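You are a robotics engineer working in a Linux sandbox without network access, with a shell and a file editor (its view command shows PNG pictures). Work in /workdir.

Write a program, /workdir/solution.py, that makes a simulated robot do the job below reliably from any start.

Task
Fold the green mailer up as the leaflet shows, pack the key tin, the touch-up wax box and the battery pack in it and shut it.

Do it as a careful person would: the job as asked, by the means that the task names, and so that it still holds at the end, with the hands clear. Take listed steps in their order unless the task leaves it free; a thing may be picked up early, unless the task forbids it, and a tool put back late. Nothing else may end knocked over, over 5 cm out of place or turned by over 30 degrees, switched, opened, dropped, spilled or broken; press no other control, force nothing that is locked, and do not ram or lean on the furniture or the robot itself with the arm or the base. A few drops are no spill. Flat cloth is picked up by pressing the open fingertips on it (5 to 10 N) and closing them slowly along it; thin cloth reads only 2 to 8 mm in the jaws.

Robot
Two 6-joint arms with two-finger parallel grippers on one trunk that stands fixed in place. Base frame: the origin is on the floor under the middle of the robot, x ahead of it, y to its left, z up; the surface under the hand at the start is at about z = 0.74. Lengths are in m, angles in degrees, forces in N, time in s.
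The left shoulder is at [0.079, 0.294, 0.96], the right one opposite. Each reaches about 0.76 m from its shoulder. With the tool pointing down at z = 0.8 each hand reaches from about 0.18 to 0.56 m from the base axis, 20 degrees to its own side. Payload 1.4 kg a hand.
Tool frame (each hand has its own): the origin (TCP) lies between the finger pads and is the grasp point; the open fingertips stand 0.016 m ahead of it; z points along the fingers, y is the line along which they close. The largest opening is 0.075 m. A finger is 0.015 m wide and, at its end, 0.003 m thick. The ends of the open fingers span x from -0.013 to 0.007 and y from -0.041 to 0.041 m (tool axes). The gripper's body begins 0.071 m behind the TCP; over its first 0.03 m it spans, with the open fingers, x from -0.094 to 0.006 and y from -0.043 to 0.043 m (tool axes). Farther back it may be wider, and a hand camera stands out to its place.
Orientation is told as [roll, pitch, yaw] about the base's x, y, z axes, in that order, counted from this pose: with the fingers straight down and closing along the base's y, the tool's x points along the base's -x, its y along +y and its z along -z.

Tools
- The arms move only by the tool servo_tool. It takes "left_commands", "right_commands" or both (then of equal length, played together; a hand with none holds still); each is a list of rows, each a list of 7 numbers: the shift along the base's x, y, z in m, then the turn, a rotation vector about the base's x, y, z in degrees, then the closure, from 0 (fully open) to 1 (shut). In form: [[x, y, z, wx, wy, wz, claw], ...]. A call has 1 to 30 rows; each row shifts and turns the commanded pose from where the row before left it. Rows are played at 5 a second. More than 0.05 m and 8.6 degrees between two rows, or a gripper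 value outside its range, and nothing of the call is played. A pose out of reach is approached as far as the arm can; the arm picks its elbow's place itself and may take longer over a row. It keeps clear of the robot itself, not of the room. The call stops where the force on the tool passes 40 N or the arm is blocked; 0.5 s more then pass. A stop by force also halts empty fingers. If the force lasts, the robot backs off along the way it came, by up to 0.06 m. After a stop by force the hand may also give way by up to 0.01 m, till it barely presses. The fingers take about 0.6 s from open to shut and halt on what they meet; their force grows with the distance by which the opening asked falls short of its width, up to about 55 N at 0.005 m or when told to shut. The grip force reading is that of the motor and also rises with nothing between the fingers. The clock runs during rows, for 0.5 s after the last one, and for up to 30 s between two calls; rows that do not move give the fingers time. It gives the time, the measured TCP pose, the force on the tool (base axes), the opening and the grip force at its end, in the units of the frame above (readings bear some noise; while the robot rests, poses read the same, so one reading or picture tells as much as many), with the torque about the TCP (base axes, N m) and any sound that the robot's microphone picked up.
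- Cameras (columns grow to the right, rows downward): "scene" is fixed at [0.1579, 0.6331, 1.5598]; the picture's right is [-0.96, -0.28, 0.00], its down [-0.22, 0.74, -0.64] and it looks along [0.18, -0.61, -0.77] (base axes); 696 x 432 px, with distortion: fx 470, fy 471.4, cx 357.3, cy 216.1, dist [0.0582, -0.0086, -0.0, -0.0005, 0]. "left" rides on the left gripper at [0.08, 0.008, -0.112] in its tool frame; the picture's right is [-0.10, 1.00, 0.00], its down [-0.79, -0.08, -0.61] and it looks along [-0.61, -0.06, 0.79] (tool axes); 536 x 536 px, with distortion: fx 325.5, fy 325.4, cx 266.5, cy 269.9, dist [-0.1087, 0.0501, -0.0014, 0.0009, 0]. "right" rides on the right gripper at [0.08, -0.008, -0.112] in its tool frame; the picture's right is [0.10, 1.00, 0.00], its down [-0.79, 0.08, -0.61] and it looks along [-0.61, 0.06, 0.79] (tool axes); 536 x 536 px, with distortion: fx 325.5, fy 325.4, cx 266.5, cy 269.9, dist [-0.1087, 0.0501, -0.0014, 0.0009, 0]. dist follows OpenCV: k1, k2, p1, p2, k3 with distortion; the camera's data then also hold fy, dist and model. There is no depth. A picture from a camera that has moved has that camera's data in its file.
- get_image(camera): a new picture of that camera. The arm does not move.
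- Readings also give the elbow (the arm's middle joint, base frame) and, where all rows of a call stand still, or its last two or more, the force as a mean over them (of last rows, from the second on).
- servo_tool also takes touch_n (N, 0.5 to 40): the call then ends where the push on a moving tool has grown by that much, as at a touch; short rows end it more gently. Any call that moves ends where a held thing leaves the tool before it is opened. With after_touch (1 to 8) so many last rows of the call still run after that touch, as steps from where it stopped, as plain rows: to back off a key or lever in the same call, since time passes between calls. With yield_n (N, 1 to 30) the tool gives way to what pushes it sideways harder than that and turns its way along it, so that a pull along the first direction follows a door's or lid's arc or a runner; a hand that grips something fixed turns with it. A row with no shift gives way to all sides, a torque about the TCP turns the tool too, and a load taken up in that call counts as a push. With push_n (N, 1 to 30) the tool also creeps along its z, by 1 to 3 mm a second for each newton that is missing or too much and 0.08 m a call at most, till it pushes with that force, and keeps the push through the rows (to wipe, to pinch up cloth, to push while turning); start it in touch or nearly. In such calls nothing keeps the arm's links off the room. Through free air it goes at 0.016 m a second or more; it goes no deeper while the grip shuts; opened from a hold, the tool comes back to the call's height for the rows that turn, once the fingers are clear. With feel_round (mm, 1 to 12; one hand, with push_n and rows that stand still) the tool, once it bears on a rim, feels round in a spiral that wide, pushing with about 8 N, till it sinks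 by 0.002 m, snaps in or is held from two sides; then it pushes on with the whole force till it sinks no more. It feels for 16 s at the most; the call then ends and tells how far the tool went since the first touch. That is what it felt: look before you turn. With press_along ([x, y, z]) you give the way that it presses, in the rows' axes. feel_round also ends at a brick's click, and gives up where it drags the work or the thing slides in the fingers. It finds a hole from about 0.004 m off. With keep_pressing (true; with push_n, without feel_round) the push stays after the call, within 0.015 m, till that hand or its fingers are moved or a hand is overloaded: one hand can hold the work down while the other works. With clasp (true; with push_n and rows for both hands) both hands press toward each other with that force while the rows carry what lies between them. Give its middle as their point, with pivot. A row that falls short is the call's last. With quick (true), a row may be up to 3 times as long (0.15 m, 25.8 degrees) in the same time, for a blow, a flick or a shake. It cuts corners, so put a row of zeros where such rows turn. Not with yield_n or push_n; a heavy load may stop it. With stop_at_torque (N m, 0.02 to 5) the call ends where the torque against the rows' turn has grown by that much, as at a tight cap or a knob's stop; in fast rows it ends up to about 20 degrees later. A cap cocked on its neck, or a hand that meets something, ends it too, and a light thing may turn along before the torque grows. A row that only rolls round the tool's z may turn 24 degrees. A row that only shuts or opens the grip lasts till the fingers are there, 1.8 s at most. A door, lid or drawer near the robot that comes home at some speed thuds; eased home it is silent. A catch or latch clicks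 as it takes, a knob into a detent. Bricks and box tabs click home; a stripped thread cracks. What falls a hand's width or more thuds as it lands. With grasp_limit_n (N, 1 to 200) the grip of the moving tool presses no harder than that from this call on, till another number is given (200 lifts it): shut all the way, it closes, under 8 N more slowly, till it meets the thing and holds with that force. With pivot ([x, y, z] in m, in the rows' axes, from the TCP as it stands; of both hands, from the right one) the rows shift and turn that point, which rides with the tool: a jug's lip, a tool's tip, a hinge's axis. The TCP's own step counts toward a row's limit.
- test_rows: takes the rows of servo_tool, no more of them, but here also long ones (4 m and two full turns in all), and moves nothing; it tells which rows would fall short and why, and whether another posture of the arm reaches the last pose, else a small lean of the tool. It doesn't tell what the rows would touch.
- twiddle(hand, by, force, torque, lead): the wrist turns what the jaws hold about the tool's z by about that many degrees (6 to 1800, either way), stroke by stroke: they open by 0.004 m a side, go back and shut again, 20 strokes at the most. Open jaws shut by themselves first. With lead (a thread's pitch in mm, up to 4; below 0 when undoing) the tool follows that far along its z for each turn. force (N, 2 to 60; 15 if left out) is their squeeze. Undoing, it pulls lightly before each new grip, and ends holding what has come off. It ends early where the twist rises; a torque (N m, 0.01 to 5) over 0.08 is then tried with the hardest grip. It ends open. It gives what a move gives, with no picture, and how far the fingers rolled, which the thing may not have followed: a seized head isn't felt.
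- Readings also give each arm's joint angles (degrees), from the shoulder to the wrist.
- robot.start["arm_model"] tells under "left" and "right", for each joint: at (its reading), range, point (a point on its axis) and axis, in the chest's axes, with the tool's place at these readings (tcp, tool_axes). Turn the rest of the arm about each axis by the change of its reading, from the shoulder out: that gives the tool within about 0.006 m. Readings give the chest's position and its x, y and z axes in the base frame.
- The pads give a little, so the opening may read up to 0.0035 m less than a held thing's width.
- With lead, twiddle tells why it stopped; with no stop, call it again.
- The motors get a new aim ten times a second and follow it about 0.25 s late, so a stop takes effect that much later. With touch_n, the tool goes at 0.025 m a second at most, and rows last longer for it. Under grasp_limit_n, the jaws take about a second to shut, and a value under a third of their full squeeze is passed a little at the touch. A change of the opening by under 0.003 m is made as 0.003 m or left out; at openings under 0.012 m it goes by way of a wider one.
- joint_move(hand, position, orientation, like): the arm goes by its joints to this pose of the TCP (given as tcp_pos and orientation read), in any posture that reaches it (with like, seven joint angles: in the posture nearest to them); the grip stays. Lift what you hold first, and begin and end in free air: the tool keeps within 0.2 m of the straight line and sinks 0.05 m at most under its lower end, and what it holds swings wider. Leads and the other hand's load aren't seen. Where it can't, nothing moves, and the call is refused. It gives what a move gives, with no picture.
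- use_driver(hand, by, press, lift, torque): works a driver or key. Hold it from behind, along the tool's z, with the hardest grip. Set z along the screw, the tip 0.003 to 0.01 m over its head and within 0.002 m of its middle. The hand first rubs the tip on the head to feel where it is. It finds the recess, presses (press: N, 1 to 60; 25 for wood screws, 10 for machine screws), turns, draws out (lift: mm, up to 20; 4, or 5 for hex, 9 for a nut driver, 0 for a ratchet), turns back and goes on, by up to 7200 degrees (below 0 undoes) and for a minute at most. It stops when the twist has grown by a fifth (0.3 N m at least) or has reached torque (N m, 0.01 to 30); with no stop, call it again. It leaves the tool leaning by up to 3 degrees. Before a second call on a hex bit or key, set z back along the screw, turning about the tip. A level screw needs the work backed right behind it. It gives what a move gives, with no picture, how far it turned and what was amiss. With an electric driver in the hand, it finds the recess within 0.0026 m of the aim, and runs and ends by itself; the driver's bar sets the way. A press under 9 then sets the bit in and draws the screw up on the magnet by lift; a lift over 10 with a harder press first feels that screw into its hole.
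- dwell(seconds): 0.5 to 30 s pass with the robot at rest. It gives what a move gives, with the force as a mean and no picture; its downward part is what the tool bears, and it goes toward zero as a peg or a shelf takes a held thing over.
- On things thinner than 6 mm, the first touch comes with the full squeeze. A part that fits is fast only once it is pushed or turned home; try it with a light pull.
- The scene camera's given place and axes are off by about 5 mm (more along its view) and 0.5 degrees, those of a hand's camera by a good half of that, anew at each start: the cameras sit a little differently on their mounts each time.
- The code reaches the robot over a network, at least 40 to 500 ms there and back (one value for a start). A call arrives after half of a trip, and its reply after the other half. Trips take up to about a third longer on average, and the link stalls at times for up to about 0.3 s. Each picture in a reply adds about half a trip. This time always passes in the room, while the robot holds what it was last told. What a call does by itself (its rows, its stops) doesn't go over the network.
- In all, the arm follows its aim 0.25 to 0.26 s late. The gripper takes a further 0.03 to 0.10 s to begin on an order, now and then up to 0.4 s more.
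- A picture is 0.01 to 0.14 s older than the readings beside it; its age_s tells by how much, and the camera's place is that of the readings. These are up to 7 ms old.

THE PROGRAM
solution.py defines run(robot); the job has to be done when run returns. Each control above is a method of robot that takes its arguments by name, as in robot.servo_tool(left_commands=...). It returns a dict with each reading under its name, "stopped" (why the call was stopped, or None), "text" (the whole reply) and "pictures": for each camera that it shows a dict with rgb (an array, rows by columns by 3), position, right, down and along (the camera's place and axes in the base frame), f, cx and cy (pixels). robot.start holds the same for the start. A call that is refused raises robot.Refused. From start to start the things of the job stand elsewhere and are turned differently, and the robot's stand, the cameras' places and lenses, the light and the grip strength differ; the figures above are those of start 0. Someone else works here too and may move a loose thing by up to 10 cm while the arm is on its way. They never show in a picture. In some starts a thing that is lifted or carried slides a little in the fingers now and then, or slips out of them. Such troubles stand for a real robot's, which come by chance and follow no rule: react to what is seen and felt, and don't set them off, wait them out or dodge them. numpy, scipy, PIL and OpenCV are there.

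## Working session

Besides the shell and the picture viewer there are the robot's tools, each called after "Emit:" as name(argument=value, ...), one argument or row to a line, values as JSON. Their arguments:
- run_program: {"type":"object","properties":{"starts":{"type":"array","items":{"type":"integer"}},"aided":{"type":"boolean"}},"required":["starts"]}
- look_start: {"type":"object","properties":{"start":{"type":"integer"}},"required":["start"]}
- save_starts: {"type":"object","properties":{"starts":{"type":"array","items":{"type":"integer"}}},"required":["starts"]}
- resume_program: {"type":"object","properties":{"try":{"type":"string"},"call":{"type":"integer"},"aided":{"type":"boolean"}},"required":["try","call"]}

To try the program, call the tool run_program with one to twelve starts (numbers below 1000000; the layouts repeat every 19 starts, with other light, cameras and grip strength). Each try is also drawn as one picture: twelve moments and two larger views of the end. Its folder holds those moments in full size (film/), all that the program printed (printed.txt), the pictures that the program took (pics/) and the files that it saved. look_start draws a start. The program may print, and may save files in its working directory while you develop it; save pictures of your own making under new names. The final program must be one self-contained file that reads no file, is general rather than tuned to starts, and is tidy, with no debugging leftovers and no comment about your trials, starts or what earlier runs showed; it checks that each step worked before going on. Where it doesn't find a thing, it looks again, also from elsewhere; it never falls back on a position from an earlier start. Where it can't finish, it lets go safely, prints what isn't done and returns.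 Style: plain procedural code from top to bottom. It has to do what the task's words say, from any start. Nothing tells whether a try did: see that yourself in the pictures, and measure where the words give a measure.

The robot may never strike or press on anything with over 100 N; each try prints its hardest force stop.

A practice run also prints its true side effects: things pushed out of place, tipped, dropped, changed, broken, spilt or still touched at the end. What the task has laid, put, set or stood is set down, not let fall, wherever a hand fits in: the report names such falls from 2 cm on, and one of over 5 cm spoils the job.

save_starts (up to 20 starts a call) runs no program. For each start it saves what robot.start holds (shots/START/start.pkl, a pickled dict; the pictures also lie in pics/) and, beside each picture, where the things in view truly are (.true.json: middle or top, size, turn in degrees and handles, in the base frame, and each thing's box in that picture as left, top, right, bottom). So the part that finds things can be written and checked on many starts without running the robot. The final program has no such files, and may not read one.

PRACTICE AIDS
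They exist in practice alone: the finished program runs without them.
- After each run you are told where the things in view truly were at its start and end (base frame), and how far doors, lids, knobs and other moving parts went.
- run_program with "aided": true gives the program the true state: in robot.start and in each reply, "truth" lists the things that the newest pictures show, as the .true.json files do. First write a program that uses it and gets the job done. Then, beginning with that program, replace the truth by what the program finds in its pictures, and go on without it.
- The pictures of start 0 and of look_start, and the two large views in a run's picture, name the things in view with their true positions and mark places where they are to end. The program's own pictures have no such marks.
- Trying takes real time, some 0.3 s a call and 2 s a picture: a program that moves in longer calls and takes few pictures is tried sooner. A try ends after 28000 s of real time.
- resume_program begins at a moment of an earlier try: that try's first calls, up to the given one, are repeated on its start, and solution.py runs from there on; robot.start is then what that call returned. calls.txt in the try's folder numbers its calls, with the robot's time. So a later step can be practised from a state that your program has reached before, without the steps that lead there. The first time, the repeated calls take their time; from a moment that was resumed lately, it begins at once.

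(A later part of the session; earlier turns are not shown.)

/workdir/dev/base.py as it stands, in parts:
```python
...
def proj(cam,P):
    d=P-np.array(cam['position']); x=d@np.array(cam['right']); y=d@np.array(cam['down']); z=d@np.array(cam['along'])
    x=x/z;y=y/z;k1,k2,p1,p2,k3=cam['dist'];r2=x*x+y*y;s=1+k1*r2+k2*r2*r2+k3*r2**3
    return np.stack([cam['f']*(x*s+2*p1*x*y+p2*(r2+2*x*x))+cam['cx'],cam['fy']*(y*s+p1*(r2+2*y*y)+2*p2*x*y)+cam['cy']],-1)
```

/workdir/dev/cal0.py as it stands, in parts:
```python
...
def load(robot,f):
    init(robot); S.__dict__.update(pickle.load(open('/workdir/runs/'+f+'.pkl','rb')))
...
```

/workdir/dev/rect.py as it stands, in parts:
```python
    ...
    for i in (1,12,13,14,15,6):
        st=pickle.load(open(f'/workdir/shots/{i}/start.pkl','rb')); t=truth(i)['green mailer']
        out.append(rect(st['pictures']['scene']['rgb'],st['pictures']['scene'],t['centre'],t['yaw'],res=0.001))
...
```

```bash
cd /workdir; ls; ls dev; cat dev/base.py; cat dev/move.py
```

```text
dev
pics
runs
shots
solution.py
start0
v
base.py
cal0.py
calfit.pkl
dry.py
e1.py
e2.py
e3.py
e4.py
e5.py
fit0.py
flat.py
kin.py
mk.sh
move.py
ortho.npy
rect.py
sheet.py
t.py
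import numpy as np, time, pickle, os, cv2
from scipy.spatial.transform import Rotation as Rot, Slerp
np.set_printoptions(precision=4,suppress=True,linewidth=190)
R0=np.diag([-1.,1,-1])
HANDS=('left','right')
SIDE={'left':1,'right':-1}
def rv(axis,deg): return Rot.from_rotvec(np.radians(deg)*np.asarray(axis,float)).as_matrix()
def Rx(d): return rv([1,0,0],d)
def Ry(d): return rv([0,1,0],d)
def Rz(d): return rv([0,0,1],d)
def rpy(e): return Rot.from_euler('xyz',e,degrees=True).as_matrix()@R0
def to_rpy(R): return Rot.from_matrix(R@R0).as_euler('xyz',degrees=True)
def unit(v): v=np.asarray(v,float); return v/np.linalg.norm(v)
def logR(R): return Rot.from_matrix(R).as_rotvec(degrees=True)
def expR(w): return Rot.from_rotvec(w,degrees=True).as_matrix()
LIM=np.array([[-148,173],[-88,118],[2,175],[-88,88],[2,178],[-118,118]],float)
def chain(h):
    s=SIDE[h]
    P=np.array([[.06,.3*s,-.0409],[.08,.3*s,0],[.08,.3*s,.264],[.02,.3*s,.509],[-.0195,.3*s,.583],[.02,.2647*s,.583]])+[0,0,.96]
    A=np.array([[0,0,-s],[0,1,0],[0,1,0],[0,1,0],[-s,0,0],[0,1,0]],float)
    return P,A,np.array([.064,.1337*s,.583+.96]),np.array([[1,0,0],[0,0,-s],[0,s,0]],float)
def fk(h,q,full=False):
    P,A,t,T=chain(h); R=np.eye(3); o=np.zeros(3); pts=[];axs=[]
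    for j in range(6):
        p=o+R@P[j]; a=R@A[j]; pts.append(p); axs.append(a)
        Rj=rv(a,q[j]); o=p+Rj@(o-p); R=Rj@R
    if full: return o+R@t,R@T,np.array(pts),np.array(axs)
    return o+R@t,R@T
def ik(h,p,R):
    """closed form; returns joints (deg) and margin to limits (deg, negative: out of reach)"""
    s=SIDE[h]; M=np.diag([1,s,1.])
    p=M@p; R=M@R@M
    w=p-R@np.array([.044,0,.1663])-np.array([.06,.3,.96])
    az=np.arctan2(w[1],w[0]); Q=Rz(-np.degrees(az)); Rl=Q@R; r=np.hypot(w[0],w[1])
    z=Rl[:,2]
    q5=np.degrees(np.arccos(np.clip(-z[1],-1,1)))
    ph=np.degrees(np.arctan2(z[0],z[2]))%360
    Rr=(Ry(ph)@rv([-1,0,0],q5)).T@Rl@np.array([[1,0,0],[0,0,-1],[0,1,0.]]).T
    q6=np.degrees(np.arctan2(Rr[0,2],Rr[0,0]))
    x=r-.02-.074*np.sin(np.radians(ph)); y=w[2]-.074*np.cos(np.radians(ph))
    L1=.264;L2=np.hypot(.06,.245);off=np.degrees(np.arctan2(.06,.245)); D=np.hypot(x,y)
    c=(D*D-L1*L1-L2*L2)/(2*L1*L2)
    e=np.degrees(np.arccos(np.clip(c,-1,1)))
    q2=np.degrees(np.arctan2(x,y)-np.arctan2(L2*np.sin(np.radians(e)),L1+L2*np.cos(np.radians(e))))
    q3=e+off; q4=ph-q2-q3
    q=np.array([-np.degrees(az),q2,q3,q4,q5,q6])
    m=min((q-LIM[:,0]).min(),(LIM[:,1]-q).min(),(L1+L2-D)*1000-4)
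    return q,m
def joints(r,h): return np.array(r[h+'_joint angles'])[[0,1,3,4,5,6]]
def meas(r,h): return np.array(r[h+'_tcp_pos']),rpy(r[h+'_orientation'])
def proj(cam,P):
    d=P-np.array(cam['position']); x=d@np.array(cam['right']); y=d@np.array(cam['down']); z=d@np.array(cam['along'])
    x=x/z;y=y/z;k1,k2,p1,p2,k3=cam['dist'];r2=x*x+y*y;s=1+k1*r2+k2*r2*r2+k3*r2**3
    return np.stack([cam['f']*(x*s+2*p1*x*y+p2*(r2+2*x*x))+cam['cx'],cam['fy']*(y*s+p1*(r2+2*y*y)+2*p2*x*y)+cam['cy']],-1)
class G: pass
S=G()
def init(robot):
    S.robot=robot; S.r=robot.start
    S.cmd={h:meas(S.r,h) for h in HANDS}
    S.claw={h:float(np.clip(1-S.r[h+'_finger_gap']/.075,0,1)) for h in HANDS}
def interp(a,b,n):
    w=logR(b[1]@a[1].T)
    return [(a[0]+(b[0]-a[0])*k/n,expR(w*k/n)@a[1]) for k in range(1,n+1)]
def dens(a,pts,v,w):
    out=[]
    for b in pts:
        n=int(max(np.linalg.norm(b[0]-a[0])/v,np.linalg.norm(logR(b[1]@a[1].T))/w)-1e-6)+1
        out+=interp(a,b,n); a=b
    return out
def play(paths,claws={},quiet=False,**kw):
    n=max(len(p) for p in paths.values())
    for h in paths:
        paths[h]=list(paths[h])+[paths[h][-1]]*(n-len(paths[h]))
        ms=[ik(h,*x) for x in paths[h]]; k=int(np.argmin([m[1] for m in ms]))
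        if ms[k][1]<0.5: print('!! IK margin',h,k,n,ms[k]); raise RuntimeError('ik')
    for i in range(0,n,30):
        arg={}
        for h in paths:
            S.claw[h]=claws.get(h,S.claw[h]); a=S.cmd[h]; rows=[]
            for b in paths[h][i:i+30]:
                rows.append([float(x) for x in (*(b[0]-a[0]),*logR(b[1]@a[1].T),S.claw[h])]); a=b
            arg[h+'_commands']=rows; S.cmd[h]=a
        r=S.r=S.robot.servo_tool(**arg,**kw)
        extra={k:v for k,v in r.items() if k not in S.robot.start and k not in('truth',) and 'allow a turn' not in k}
        if not quiet or r['stopped'] or extra:
            for h in paths:
                p,R=meas(r,h); print(' ',h[0],r['time'],'p',p,'err',np.round((p-S.cmd[h][0])*1000,1),np.round(logR(R@S.cmd[h][1].T),1),'F',r[h+'_contact_force'],'gap',r[h+'_finger_gap'],r['stopped'] or '',extra or '')
        if r['stopped']: break
    return r
def go(h,p,R=None,claw=None,v=.04,w=8,**kw):
    R=S.cmd[h][1] if R is None else R
    return play({h:dens(S.cmd[h],[(np.array(p,float),R)],v,w)},{} if claw is None else {h:claw},**kw)
def pic(c):
    r=S.robot.get_image(camera=c); S.truth={t['name']:t for t in r.get('truth',[])}
    return r['pictures'][c]
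CAMP={'left':np.array([.08,.008,-.112]),'right':np.array([.08,-.008,-.112])}
def tool_for_view(h,campos,target,off=20,roll=0):
    """tool pose whose camera is at campos and sees target 'off' degrees above its axis (in the free half)"""
    d=unit(np.array(target)-campos)
    y=np.cross([0,0,1],d); y=unit(y) if np.linalg.norm(y)>1e-3 else np.array([0,1.,0])
    y=rv(d,roll)@y
    z=rv(y,38-off)@d
    R=np.stack([np.cross(y,z),y,z],1)
    return np.array(campos)-R@CAMP[h],R
def jpath(h,a,b,v=.04,w=8):
    qa,qb=ik(h,*a)[0],ik(h,*b)[0]
    fine=[fk(h,qa+(qb-qa)*t) for t in np.linspace(0,1,9)]
    n=int(max(8*max(np.linalg.norm(x[0]-y[0])/v,np.linalg.norm(logR(x[1]@y[1].T))/w) for x,y in zip(fine,fine[1:])))+1
    return [fk(h,qa+(qb-qa)*k/n) for k in range(1,n+1)]
def jgo(h,p,R,claw=None,**kw):
    return play({h:jpath(h,S.cmd[h],(np.array(p,float),R))},{} if claw is None else {h:claw},quiet=True,**kw)
```

```bash
cd /workdir; cat dev/flat.py; cat dev/cal0.py; cat dev/mk.sh; cat dev/dry.py; cat dev/sheet.py; cat dev/e4.py
```

```text
from scipy import ndimage as ndi
HALF=np.array([(-121.8,9),(-121.8,95),(-120,96),(-117.8,124),(-104,150),(-66,150),(-63,147),(-63,98),(-59.5,98),(-59.5,161),(-56,161.3),(-55.6,168),(-52.5,229.6),(52.5,229.6),(55.6,168),(56,161.3),(59.5,161),(59.5,98),(63,98),(63,147),(66,150),(104,150),(117.6,124),(119.5,96),(121,88),(123.5,88),(129,105),(141,120),(157,132.3),(173,141.1),(210,141.1),(228.6,88),(236,87),(236,82.5),(273,82.5),(283,79.5),(290.2,71.7),(293,62)],float)/1000
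def outline(H): return np.vstack([H,H[::-1]*[1,-1]])
def samples(poly,step=.004,skip=None):
    P=[];N=[];I=[]
    for i in range(len(poly)):
        a,b=poly[i],poly[(i+1)%len(poly)]; L=np.linalg.norm(b-a)
        if L<.008: continue
        n=max(1,int((L-.003)/step)); t=(b-a)/L
        for k in range(n):
            p=a+t*(.0015+(L-.003)*(k+.5)/n)
            if abs(p[1])<.009 and p[0]<0: continue
            if .058<abs(p[0])<.063 and .097<abs(p[1])<.151 and abs(t[0])<.1: continue
            P.append(p);N.append([-t[1],t[0]]);I.append(i)
    return np.array(P),np.array(N),np.array(I)
def green(rgb):
    f=rgb.astype(np.float32); return f[...,1]-np.maximum(f[...,0],f[...,2]*.98), cv2.GaussianBlur(f,(0,0),1)
def gmask(rgb):
    f=cv2.GaussianBlur(rgb.astype(np.float32),(0,0),1); return (f[...,1]>1.2*f[...,0]+2)&(f[...,1]>1.03*f[...,2]+2)
def moved(cam,x,piv):
    R=expR(x[:3]); c=dict(cam)
    c['position']=piv+R@(cam['position']-piv)+x[3:]*.001
    for k in('right','down','along'): c[k]=R@cam[k]
    return c
def fitcam(cam,c,yaw,H=HALF,ret=False):
    P,N,I=samples(outline(H)); Rm=Rz(yaw+90)
    W=np.c_[P,P[:,0]*0]@Rm.T+[c[0],c[1],.743]; Nw=np.c_[N,N[:,0]*0]@Rm.T
    ok=((W-cam['position'])@cam['along']>.05)&(np.linalg.norm(np.cross(W-cam['position'],cam['along']),axis=1)<1.4*((W-cam['position'])@cam['along']))
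    W=W[ok];Nw=Nw[ok];I=I[ok];P=P[ok]
    f=cv2.GaussianBlur(cam['rgb'].astype(np.float32),(0,0),.7); m=gmask(cam['rgb']); tab=(f[...,0]>f[...,2]*1.06)&(f[...,0]>60)&~m
    s=f[...,1]-f[...,0]
    mf=m.astype(np.float32); tf=tab.astype(np.float32)
    piv=np.array(cam['position']); best=None
    at=lambda im,uv:ndi.map_coordinates(im,[uv[...,1],uv[...,0]],order=1,cval=0)
    mb=cv2.GaussianBlur(mf-tf,(0,0),2)
    for a in np.arange(-7,7.1,1):
        for b in np.arange(-7,7.1,1):
          for g in (-3,0,3):
            x=np.r_[a*cam['right']+b*cam['down']+g*cam['along'],0,0,0]; cc=moved(cam,x,piv)
            sc=(at(mb,proj(cc,W-.005*Nw))-at(mb,proj(cc,W+.005*Nw))).sum()
            if best is None or sc>best[0]: best=(sc,x)
    x=best[1]
    for L in (22,16,12,8,6,4,4,3,3):
        cc=moved(cam,x,piv); uv=proj(cc,W); T=np.cross([0,0,1],Nw); t=proj(cc,W+1e-4*T)-uv; t/=np.linalg.norm(t,axis=1)[:,None]
        n=np.c_[t[:,1],-t[:,0]]; n*=np.sign(((proj(cc,W+1e-4*Nw)-uv)*n).sum(1))[:,None]
        k=np.arange(-L-4,L+4.01,.5); q=uv[:,None]+n[:,None]*k[None,:,None]
        pr=at(s,q); gr=(pr[:,6:-10]-pr[:,10:-6])*(at(mf,q)[:,2:-14]>.9)*(at(tf,q)[:,16:]>.5); kk=k[8:-8]
        j=gr.argmax(1); ii=np.arange(len(j)); good=(gr[ii,j]>8)&(j>0)&(j<len(kk)-1)
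        g2=pr[:,6:-10]-pr[:,10:-6]; j=np.clip(j,1,len(kk)-2); den=g2[ii,j-1]-2*g2[ii,j]+g2[ii,j+1]
        d=kk[j]+np.clip(.25*(g2[ii,j-1]-g2[ii,j+1])/np.where(den<0,den,-1e9),-.5,.5)
        J=np.stack([((proj(moved(cam,x+e*.01,piv),W)-uv)*n).sum(1)/.01 for e in np.eye(6)],1)
        dx=np.zeros(6); pri=np.diag([1/4]*3+[1/15]*3)**2
        for it in range(5):
            w=good/(1+((d-J@dx)/(L/5))**2)
            dx=np.linalg.solve(J.T@(J*w[:,None])+pri,J.T@(w*d)-pri@x)
        x=x+dx
    res=d-J@dx; scale=((proj(cc,W+1e-3*Nw)-uv)*n).sum(1)
    cov=np.linalg.inv(J.T@(J*w[:,None])+pri)
    return dict(x=x,cam=moved(cam,x,piv),n=good.sum(),rms=np.sqrt((res[good]**2).mean()) if good.any() else 9,res=(res/scale)[good],P=P[good],I=I[good],cov=cov)
def box_truth():
    t=S.truth.get('green mailer')
    if t: S.B=(np.array([*t['centre'][:2],.74]),Rz(t['yaw']+90)); S.byaw=t['yaw']
def angles(cams=('scene',)):
    out={}
    for c in cams:
        pic(c); out.update(S.truth)
    S.truth=out
    t=out.get('green mailer',{})
    print('  TRUTH',t.get('centre'),t.get('yaw'),t.get('tilt'),{''.join(w[0] for w in n.split()[2:]):round(x['now']) for n,x in sorted(out.items()) if 'now' in x and n.startswith('green') and abs(x['now'])>.6})
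def calibrate(n=5):
    S.off={}
    c,Rb=S.B
    for h in HANDS:
        s=SIDE[h]; o=HANDS[1-HANDS.index(h)]
        jgo(o,[.3,-.36*s,.93],rpy([0,0,0]),claw=1)
        H=np.diag(1/np.r_[[1,.7,.9,2.5,1.2,2],[.25]*3,[1.8]*3]**2); g=np.zeros(12)
        for p,e in [([.02,.08,.17],[0,-5,-30]),([0,.08,.12],[0,-5,-80]),([.03,.03,.1],[0,5,10]),([0,.06,.1],[15,-20,-50]),([.03,.06,.13],[-20,5,-50])][:n]:
            p=c+Rb@(np.array(p)*[1,s,1]); R=Rb@rpy(np.array(e)*[s,1,s])
            jgo(h,p,R,claw=1); S.r=S.robot.dwell(seconds=.5); cam=pic(h); F=fitcam(cam,c,S.byaw)
            q=joints(S.r,h); p,R,pts,ax=fk(h,q,True); cp=np.array(cam['position'])
            J=np.zeros((6,12)); J[:,:6]=np.stack([np.r_[ax[j],np.cross(ax[j],cp-pts[j])*1000*np.pi/180] for j in range(6)],1); J[:3,6:9]=R; J[3:,9:]=R
            C=F['cov']*4+J[:,:6]@J[:,:6].T*.12**2
            W=np.linalg.inv(C); H+=J.T@W@J; g+=J.T@W@F['x']; print('  cal',h,np.round(F['x'],1),F['n'],round(F['rms'],2))
        z=np.linalg.solve(H,g); S.off[h]=z[:6]; print('  off',h,np.round(z,2))
TIP=np.array([0,0,.016])
def to_cmd(h,p,R,pt=TIP):
    """p,R in box frame for tool point pt -> commanded pose"""
    c,Rb=S.B; R=Rb@R; p=c+Rb@np.asarray(p,float)-R@pt
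    q,m=ik(h,p,R); return fk(h,q-S.off[h])
def where(h,pt=TIP):
    p,R=meas(S.r,h); q,m=ik(h,p,R); p,R=fk(h,q+S.off[h]); c,Rb=S.B
    return Rb.T@(p+R@pt-c)*1000
def bgo(h,pts,R,pt=TIP,claw=None,v=.03,w=8,**kw):
    pts=np.array(pts,float).reshape(-1,3)/1000
    Rs=R if isinstance(R,list) else [R]*len(pts)
    play({h:dens(S.cmd[h],[to_cmd(h,p,r,pt) for p,r in zip(pts,Rs)],v,w)},{} if claw is None else {h:claw},quiet=True,**kw)
    print(' ',h[0],S.r['time'],'aim',np.round(pts[-1]*1000,1),'at',np.round(where(h,pt),1),'F',np.round(S.B[1].T@S.r[h+'_contact_force'],1),'gap',S.r[h+'_finger_gap'])
def save(n): pickle.dump({k:v for k,v in S.__dict__.items() if k not in('robot','r')},open(n+'.pkl','wb'))
def load(robot,f):
    init(robot); S.__dict__.update(pickle.load(open('/workdir/runs/'+f+'.pkl','rb')))
def bj(h,p,R,pt=TIP,claw=None):
    jgo(h,*to_cmd(h,np.array(p)/1000,R,pt),claw=claw)
def level(h,xy,R,surf,pt=TIP,depth=5):
    """press on the surface; returns the model height at which the tip just touches, less the surface's height"""
    bgo(h,[*xy,surf+10],R,pt); z=surf-2
    for k in range(4):
        bgo(h,[*xy,z],R,pt,v=.004); w=where(h,pt)[2]
        if w-z>3: break
        z-=3
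    return w+(w-z-1)*.2-surf
def tool(z,y):
    z=unit(z); y=np.array(y,float); y=unit(y-z*(y@z)); return np.stack([np.cross(y,z),y,z],1)
#!/bin/bash
cd /workdir/dev; cat "$@" > /workdir/solution.py
"""dry run of solution.py: kinematics only"""
import sys,pickle,json,os,runpy,io,contextlib,numpy as np
n=int(sys.argv[1]) if len(sys.argv)>1 else 3
os.makedirs('/tmp/dry',exist_ok=True); os.chdir('/tmp/dry')
M=runpy.run_path('/workdir/solution.py'); g=M['run'].__globals__; S=g['S']
st=pickle.load(open(f'/workdir/shots/{n}/start.pkl','rb'))
T={}
for c in ['scene','left','right']:
    for t in json.load(open(f'/workdir/shots/{n}/pics/000_{c}.true.json'))['things']: T[t['name']]=t
st['truth']=list(T.values())
class F:
    start=st; t=0; calls=0
    def rep(s):
        r=dict(st); r['time']=round(s.t,1); s.calls+=1; r['truth']=[]
        for h in('left','right'):
            p,R=S.cmd[h]; q=g['ik'](h,p,R)[0]
            r[h+'_tcp_pos']=list(p); r[h+'_orientation']=list(g['to_rpy'](R)); r[h+'_joint angles']=list(np.insert(q,2,0))
        return r
    def servo_tool(s,**k):
        for h in('left','right'):
            rows=k.get(h+'_commands')
            if rows:
                a=np.array(rows); assert len(a)<=30 and np.linalg.norm(a[:,:3],axis=1).max()<.05 and np.linalg.norm(a[:,3:6],axis=1).max()<8.6; n=len(a)
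        s.t+=n*.2+.7; return s.rep()
    def dwell(s,seconds): s.t+=seconds; return s.rep()
    def get_image(s,camera): return s.rep()
if 'calibrate' in g: g['calibrate']=lambda *a,**k:setattr(S,'off',{h:np.zeros(6) for h in('left','right')})
f=F(); buf=io.StringIO()
try:
    with contextlib.redirect_stdout(buf): M['run'](f)
    print('dry ok',f.t,f.calls); print(''.join(l+'\n' for l in buf.getvalue().splitlines() if '!!' in l),end='')
except Exception as e:
    import traceback
    print('\n'.join(buf.getvalue().splitlines()[-4:])); tb=traceback.extract_tb(e.__traceback__); print(repr(e),[(x.lineno,x.line[:110]) for x in tb if x.filename.endswith('solution.py')][:2])
import sys,glob
from PIL import Image,ImageDraw
def sheet(run,sel=None,cols=3,crop=None,scale=1,out='/workdir/v/a.png'):
    d=glob.glob(f'/workdir/runs/{int(run):03d}_*')[0] if str(run).isdigit() else '/workdir/runs/'+run
    fs=sorted(glob.glob(d+'/pics/*.png'),key=lambda f:int(f.split('/')[-1].split('_')[0]))
    if sel: fs=sel(fs)
    ims=[]
    for f in fs:
        im=Image.open(f).convert('RGB')
        if 'scene' not in f:
            im=im.rotate(180); im=im.crop(crop or (0,104,536,536))
        im=im.point(lambda v:int(255*(v/255)**.75))
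        if scale!=1: im=im.resize((int(im.width*scale),int(im.height*scale)),Image.LANCZOS)
        ImageDraw.Draw(im).text((3,3),f.split('/')[-1],fill=(255,255,0)); ims.append(im)
    rows=[ims[i:i+cols] for i in range(0,len(ims),cols)]
    W=Image.new('RGB',(max(sum(i.width for i in r) for r in rows),sum(max(i.height for i in r) for r in rows))); y=0
    for r in rows:
        x=0
        for i in r: W.paste(i,(x,y)); x+=i.width
        y+=max(i.height for i in r)
    W.save(out); print([f.split('/')[-1] for f in fs])
if __name__=='__main__':
    a=sys.argv; sheet(a[1],eval('lambda f:'+a[2]) if len(a)>2 else None,int(a[3]) if len(a)>3 else 3,scale=float(a[4]) if len(a)>4 else 1)
def run(robot):
    load(robot,'013_start3/a'); dr=-2.3
    RR=Rx(10)@R0
    pol=lambda a,r,o=3:[85,-95-r*np.cos(np.radians(a))-o*np.sin(np.radians(a)),r*np.sin(np.radians(a))-o*np.cos(np.radians(a))+dr+1.5]
    bgo('right',[85,-165,15],RR,claw=1)
    for top in (110,135,155,172):
        bgo('right',[pol(20,45)]+[pol(a,42) for a in list(range(30,top,10))+[top]],RR); angles(['right'])
        bgo('right',[pol(a,42) for a in range(top,45,-15)],RR); angles(['right'])
```

View /workdir/start0/pics/000_scene.png

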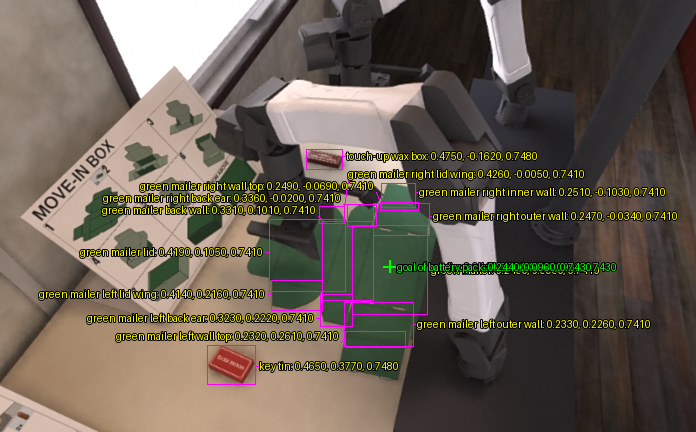

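```bash
cd /workdir; ls runs runs/014_start3 runs/014_start3/film; cat dev/e5.py dev/e3.py; python3 -c "
import json
d=json.load(open('shots/3/pics/000_scene.true.json'))
for t in d['things'][:8]: print(t)
print([t['name'] for t in d['things']])
"; tail -30 runs/014_start3/printed.txt
```

```text
runs:
002_start3
003_start3
004_start14
004_start3
004_start8
005_start8
006_start3
007_start3
008_start3
009_start3
010_start3
011_start3
012_start3
013_start3
014_start3

runs/014_start3:
calls.txt
film
film.png
pics
printed.txt
solution.py

runs/014_start3/film:
00_46s.png
01_55s.png
02_60s.png
03_68s.png
04_73s.png
05_86s.png
06_86s.png
07_92s.png
08_98s.png
09_105s.png
10_112s.png
11_113s.png
def run(robot):
    load(robot,'007_start3/cal')
    def test(h,p,R):
        a=S.cmd[h]; r=robot.test_rows(**{h+'_commands':[[float(x) for x in (*(np.array(p)-a[0]),*logR(R@a[1].T),1)]]}); return r['text']
    for e,z in (([0,0,0],.76),([0,0,0],.745),([0,0,0],.80),([0,0,-90],.76),([0,-30,0],.76),([0,-50,0],.76),([0,0,-140],.76)):
        lo,hi=.1,.32
        for k in range(7):
            m=(lo+hi)/2; t=test('left',[m,.05,z],rpy(e))
            if 'short' in t: lo=m; why=t
            else: hi=m
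        print(e,z,round(hi,3),why[34:90])
    jgo('right',[.35,-.06,.8],rpy([0,0,0]))
    for e in ([0,0,0],[0,0,-90],[-30,0,0]):
        lo,hi=-.05,.2
        for k in range(7):
            m=(lo+hi)/2; t=test('left',[.35,m,.8],rpy(e))
            if 'short' in t: lo=m; why=t
            else: hi=m
        print(e,round(hi,3),why[34:90])
def run(robot):
    init(robot); S.truth={x['name']:x for x in robot.start['truth']}; box_truth()
    calibrate()
    jgo('right',[.3,-.3,.9],rpy([0,0,0]));jgo('left',[.3,.3,.9],rpy([0,0,0]))
    save('cal')
    RL=rpy([0,-15,-60])
    bgo('left',[[0,0,80],[0,0,15]],RL)
    for z in (8,4,2,0,-2,-4,-6,-8,-10):
        bgo('left',[0,0,z],RL,v=.005)
    RR=rpy([0,0,0])
    bgo('right',[[0,-245,80],[0,-245,15]],RR)
    for z in (6,3,1,-1,-3):
        bgo('right',[0,-245,z],RR,v=.005)
    save('touch')
    pic('right')
    for y in (-238,-234,-231,-228,-225):
        bgo('right',[0,y,-1],RR,v=.003)
    pic('right')
    for a in (5,10,20,30):
        bgo('right',[0,-168-59*np.cos(np.radians(a)),59*np.sin(np.radians(a))],RR,v=.003); angles(['right'])
    pic('scene')
{'name': 'green mailer', 'centre': [0.325, -0.006, 0.741], 'size': [0.196, 0.118, 0.003], 'yaw': -79.0, 'tilt': 0, 'foot_top_z': [0.74, 0.743], 'box': [352, 215, 444, 308]}
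{'name': 'key tin', 'centre': [0.537, 0.262, 0.748], 'size': [0.07, 0.042, 0.016], 'yaw': -125.0, 'tilt': 0, 'foot_top_z': [0.74, 0.756], 'box': [166, 311, 225, 356]}
{'name': 'green mailer inside', 'top': [0.329, -0.005, 0.743], 'size': [0.152, 0.091], 'yaw': -79.0}
{'name': 'touch-up wax box', 'centre': [0.478, -0.2, 0.748], 'size': [0.085, 0.032, 0.016], 'yaw': 99.0, 'tilt': 0, 'foot_top_z': [0.74, 0.756], 'box': [357, 156, 375, 188]}
{'name': 'battery pack', 'centre': [0.559, -0.153, 0.749], 'size': [0.052, 0.03, 0.018], 'yaw': -157.0, 'tilt': 0, 'foot_top_z': [0.74, 0.758]}
{'name': 'green mailer left back ear', 'centre': [0.39, 0.13, 0.741], 'handles': [[0.382, 0.15, 0.741]], 'moves': 'turns', 'axis': [0.98, 0.19, 0.0], 'pivot': [0.397, 0.105, 0.741], 'now': 0.0, 'shut_open': [90.0, 0.0], 'box': [311, 286, 352, 320]}
{'name': 'green mailer left wall top', 'centre': [0.294, 0.156, 0.741], 'moves': 'turns', 'axis': [0.98, 0.19, 0.0], 'pivot': [0.295, 0.153, 0.741], 'now': 0.0, 'shut_open': [90.0, 0.0], 'box': [344, 326, 422, 343]}
{'name': 'green mailer left inner wall', 'centre': [0.287, 0.19, 0.741], 'handles': [[0.283, 0.213, 0.741]], 'moves': 'turns', 'axis': [0.98, 0.19, 0.0], 'pivot': [0.293, 0.159, 0.741], 'now': 0.0, 'shut_open': [90.0, 0.0], 'box': [335, 329, 421, 381]}
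['green mailer', 'key tin', 'green mailer inside', 'touch-up wax box', 'battery pack', 'green mailer left back ear', 'green mailer left wall top', 'green mailer left inner wall', 'green mailer left outer wall', 'green mailer left lid wing', 'green mailer left front ear', 'green mailer back wall', 'green mailer lid', 'green mailer front wall', 'green mailer tuck flap', 'green mailer right back ear']
  r 87.5 aim [  85. -165.   15.] at [  86.6 -166.3   15.4] F [ 2.3 -0.2 -0.5] gap 0.0
  r 90.2 aim [ 85.  -83.5  39.7] at [ 85.3 -90.7  39.1] F [-5.8 -1.2  1.2] gap 0.0
  TRUTH [0.325, -0.006, 0.742] -79.0 0 {'rbe': 102}
  r 92.3 aim [  85.  -124.3   29.4] at [  83.8 -127.1   30. ] F [1.2 0.5 1. ] gap 0.0
  TRUTH [0.325, -0.006, 0.742] -79.0 0 {'rbe': 62}
  r 95.9 aim [ 85.  -67.4  31. ] at [ 84.3 -71.   31.5] F [-7.4 -2.7  2.1] gap 0.0
  TRUTH [0.325, -0.006, 0.742] -79.0 0 {'rbe': 131}
  r 98.2 aim [  85.  -118.6   34.1] at [  82.8 -119.6   32.3] F [ 3.6  1.2 -1.1] gap 0.0
  TRUTH [0.325, -0.006, 0.742] -79.0 0 {'rbe': 71}
  r 102.3 aim [ 85.  -58.2  19.7] at [ 83.  -61.7  20.3] F [-3.7 -1.7  2.4] gap 0.0
  TRUTH [0.325, -0.006, 0.742] -79.0 0 {'rbe': 151}
  r 104.9 aim [  85.  -124.3   29.4] at [  84.6 -126.    29.5] F [1.1 0.9 1.2] gap 0.0
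  TRUTH [0.325, -0.006, 0.742] -79.0 0 {'rbe': 80}
  r 109.4 aim [ 85.  -53.8   8. ] at [ 83.2 -56.1   8.5] F [-6.9 -3.1  1.3] gap 0.0
  TRUTH [0.325, -0.006, 0.742] -79.0 0 {'rbe': 169}
  r 112.2 aim [  85.  -123.2   30.4] at [  86.  -123.    32.4] F [0.4 0.1 1.5] gap 0.0
  TRUTH [0.325, -0.006, 0.742] -79.0 0 {'rbe': 90}
```

```bash
cd /workdir; python3 - <<'E'
import json
for i in range(19):
    T={}
    for c in ['scene','left','right']:
        for t in json.load(open(f'shots/{i}/pics/000_{c}.true.json'))['things']: T[t['name']]=t
    o=[]
    for n in T:
        if n=='green mailer' or not n.startswith('green'):
            t=T[n]; 
            if n.startswith('goal'): continue
            c=t.get('centre') or t.get('top')
            o.append(f"{n[:9]} ({c[0]:.2f},{c[1]:.2f}) {t.get('yaw')}")
    print(i,'; '.join(o))
E
```

```text
0 green mai (0.24,0.10) -87.0; key tin (0.47,0.38) -8.0; touch-up  (0.47,-0.16) -1.0; battery p (0.27,-0.22) 80.0
1 green mai (0.42,-0.08) -77.0; key tin (0.56,0.25) -163.0; touch-up  (0.63,-0.27) -86.0; battery p (0.56,-0.30) 115.0
2 green mai (0.29,0.03) -88.0; key tin (0.28,0.32) 159.0; touch-up  (0.52,-0.18) 160.0; battery p (0.31,-0.28) 158.0
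3 green mai (0.33,-0.01) -79.0; key tin (0.54,0.26) -125.0; touch-up  (0.48,-0.20) 99.0; battery p (0.56,-0.15) -157.0
4 green mai (0.25,-0.05) -76.0; key tin (0.39,0.26) -6.0; touch-up  (0.56,-0.24) -22.0; battery p (0.56,-0.11) 126.0
5 green mai (0.34,-0.06) -76.0; key tin (0.56,0.17) -81.0; touch-up  (0.25,-0.25) 150.0; battery p (0.58,-0.27) -49.0
6 green mai (0.41,0.03) -88.0; key tin (0.65,0.24) -57.0; touch-up  (0.60,-0.18) -5.0; battery p (0.49,-0.25) 87.0
7 green mai (0.28,-0.07) -84.0; key tin (0.44,0.26) -27.0; touch-up  (0.46,-0.33) -148.0; battery p (0.28,-0.39) 176.0
8 green mai (0.35,0.07) -79.0; key tin (0.44,0.30) 98.0; touch-up  (0.47,-0.16) 15.0; battery p (0.49,-0.24) 154.0
9 green mai (0.36,-0.07) -111.0; key tin (0.61,0.20) -10.0; touch-up  (0.60,-0.31) -135.0; battery p (0.38,-0.33) -64.0
10 green mai (0.25,-0.03) -77.0; key tin (0.49,0.28) 50.0; touch-up  (0.39,-0.24) -107.0; battery p (0.56,-0.21) 45.0
11 green mai (0.28,-0.02) -67.0; key tin (0.53,0.27) 130.0; touch-up  (0.59,-0.14) 19.0; battery p (0.51,-0.14) 75.0
12 green mai (0.43,-0.02) -75.0; key tin (0.42,0.30) 59.0; touch-up  (0.64,-0.23) 6.0; battery p (0.34,-0.29) -138.0
13 green mai (0.47,0.06) -125.0; key tin (0.70,0.20) -72.0; touch-up  (0.63,-0.23) 163.0; battery p (0.52,-0.23) 73.0
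14 green mai (0.42,0.09) -86.0; key tin (0.62,0.36) -122.0; touch-up  (0.58,-0.17) 126.0; battery p (0.33,-0.15) -42.0
15 green mai (0.43,0.03) -98.0; key tin (0.57,0.24) 2.0; touch-up  (0.56,-0.24) 52.0; battery p (0.50,-0.33) 19.0
16 green mai (0.30,-0.06) -105.0; key tin (0.46,0.17) 67.0; touch-up  (0.59,-0.30) 82.0; battery p (0.46,-0.31) -120.0
17 green mai (0.28,0.04) -116.0; key tin (0.51,0.24) 173.0; touch-up  (0.52,-0.22) -100.0; battery p (0.33,-0.27) -168.0
18 green mai (0.29,0.10) -95.0; key tin (0.51,0.32) -162.0; touch-up  (0.47,-0.11) 175.0; battery p (0.43,-0.23) -115.0
```

```bash
cd /workdir; python3 dev/sheet.py 14 'f[-8:]' 4 0.7
```

```text
['071_right.png', '074_right.png', '076_right.png', '079_right.png', '081_right.png', '084_right.png', '086_right.png', '089_right.png']
```

View /workdir/v/a.png

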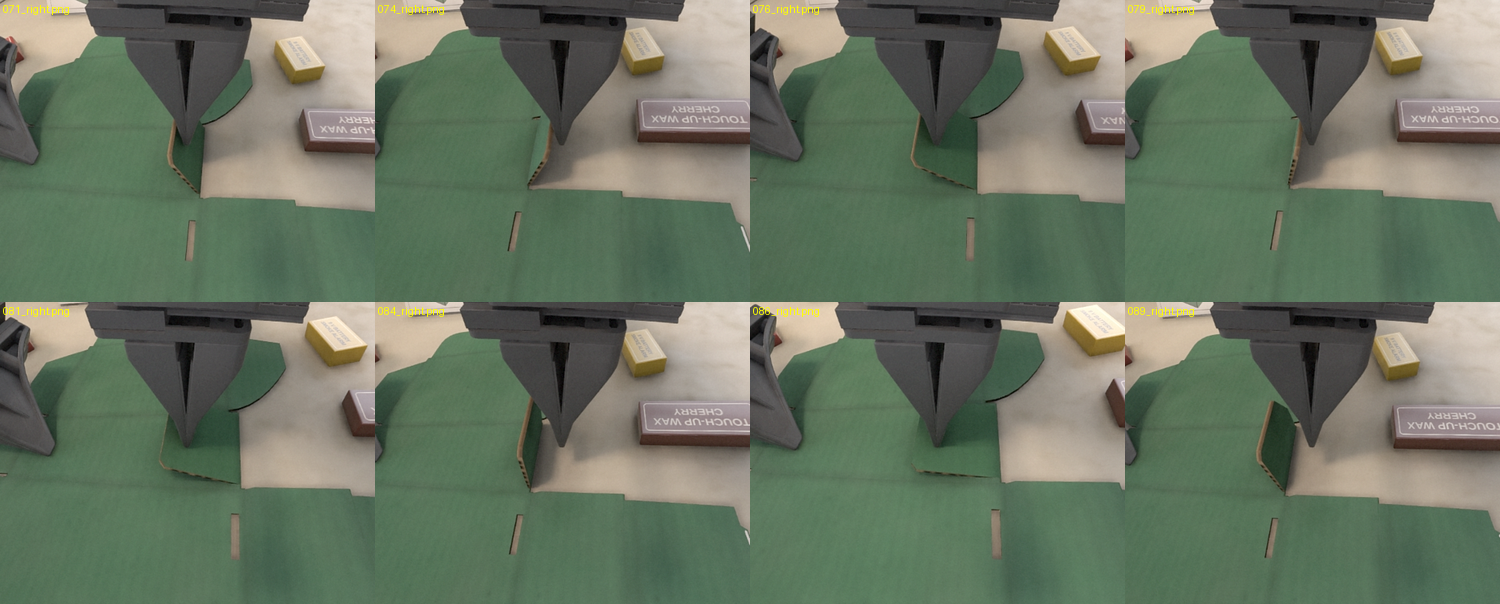

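View /workdir/runs/014_start3/film.png

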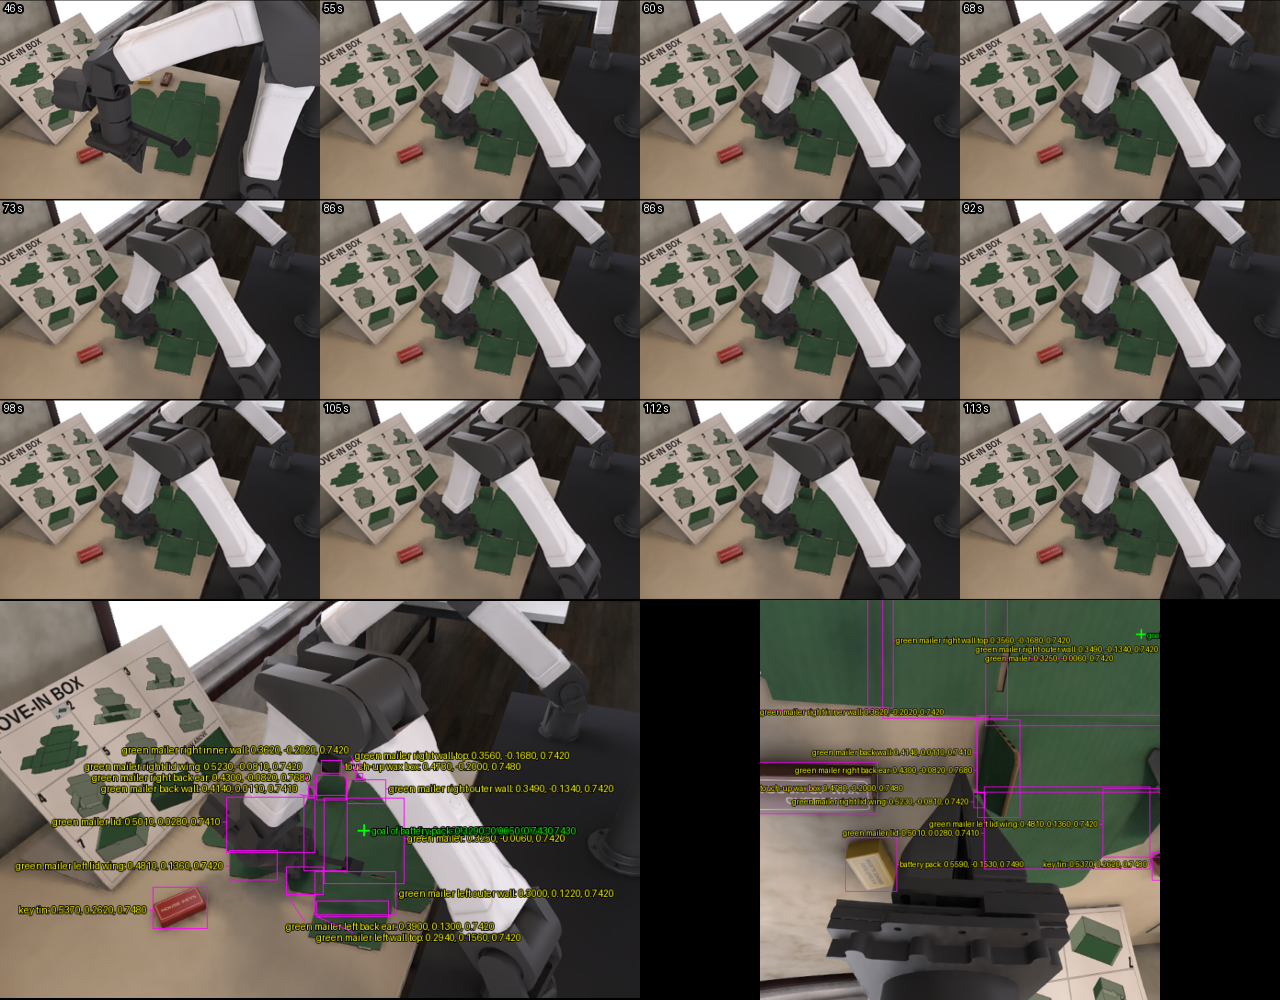

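```bash
cd /workdir; cat dev/rect.py | head -40; python3 - <<'E'
import sys,pickle,numpy as np,cv2,json
sys.path.insert(0,'dev')
exec(open('dev/base.py').read())
ims=[]
for i in range(19):
    st=pickle.load(open(f'shots/{i}/start.pkl','rb')); cam=st['pictures']['scene']
    xs=np.linspace(.9,.0,225); ys=np.linspace(.6,-.6,300)
    P=np.stack([*np.meshgrid(xs,ys,indexing='ij'),np.full((225,300),.74)],-1)
    uv=proj(cam,P).astype(np.float32)
    im=cv2.remap(cam['rgb'],uv[...,0],uv[...,1],cv2.INTER_LINEAR)
    im=(255*(im/255)**.7).astype(np.uint8)
    for x in (.2,.4,.6): cv2.line(im,(0,int((.9-x)*250)),(300,int((.9-x)*250)),(0,255,255),1) if x==.4 else cv2.line(im,(140,int((.9-x)*250)),(160,int((.9-x)*250)),(0,255,255),1)
    cv2.putText(im,str(i),(3,18),0,.6,(255,255,0),2); ims.append(im)
ims.append(ims[0]*0)
cv2.imwrite('v/a.png',np.vstack([np.hstack(ims[k:k+5]) for k in range(0,20,5)])[...,::-1])
E
```

```text
import numpy as np, json, cv2, pickle
from PIL import Image
def proj(cam,P):
    d=P-np.array(cam['position']); x=d@np.array(cam['right']); y=d@np.array(cam['down']); z=d@np.array(cam['along'])
    x=x/z;y=y/z;k1,k2,p1,p2,k3=cam['dist'];r2=x*x+y*y;s=1+k1*r2+k2*r2*r2+k3*r2**3
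    return np.stack([cam['f']*(x*s+2*p1*x*y+p2*(r2+2*x*x))+cam['cx'],cam['fy']*(y*s+p1*(r2+2*y*y)+2*p2*x*y)+cam['cy']],-1)
def truth(i):
    d={}
    for c in ['scene','left','right']:
        for t in json.load(open(f'/workdir/shots/{i}/pics/000_{c}.true.json'))['things']: d[t['name']]=t
    return d
def rect(rgb,cam,c,yaw,res=0.0005,xr=(-0.22,0.45),yr=(-0.33,0.33),z=0.743):
    X,Y=np.meshgrid(np.arange(xr[1],xr[0],-res),np.arange(yr[1],yr[0],-res),indexing='ij')
    a=np.radians(yaw+90)
    P=np.stack([c[0]+X*np.cos(a)-Y*np.sin(a),c[1]+X*np.sin(a)+Y*np.cos(a),X*0+z],-1)
    uv=proj(cam,P).astype(np.float32)
    return cv2.remap(rgb,uv[...,0],uv[...,1],cv2.INTER_CUBIC)
if __name__=='__main__':
    out=[]
    for i in (1,12,13,14,15,6):
        st=pickle.load(open(f'/workdir/shots/{i}/start.pkl','rb')); t=truth(i)['green mailer']
        out.append(rect(st['pictures']['scene']['rgb'],st['pictures']['scene'],t['centre'],t['yaw'],res=0.001))
    Image.fromarray(np.vstack([np.hstack(out[:3]),np.hstack(out[3:])])).save('/workdir/v/a.png')
    # local coords of parts
    acc={}
    for i in range(19):
        d=truth(i); t=d['green mailer']; 
        ax=[np.arctan2(x['axis'][1],x['axis'][0]) for n,x in d.items() if n.endswith('left outer wall')]
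        a=np.radians(t['yaw']+90); R=np.array([[np.cos(a),np.sin(a)],[-np.sin(a),np.cos(a)]])
        for n,x in d.items():
            if 'pivot' in x:
                f=lambda p:R@(np.array(p[:2])-t['centre'][:2])
                acc.setdefault(n,[]).append(np.r_[f(x['pivot']),f(x['centre']),f(x['handles'][0]) if 'handles' in x else [0,0]])
    for n,v in sorted(acc.items()): print(n,len(v),np.round(np.mean(v,0)*1000,1))
```

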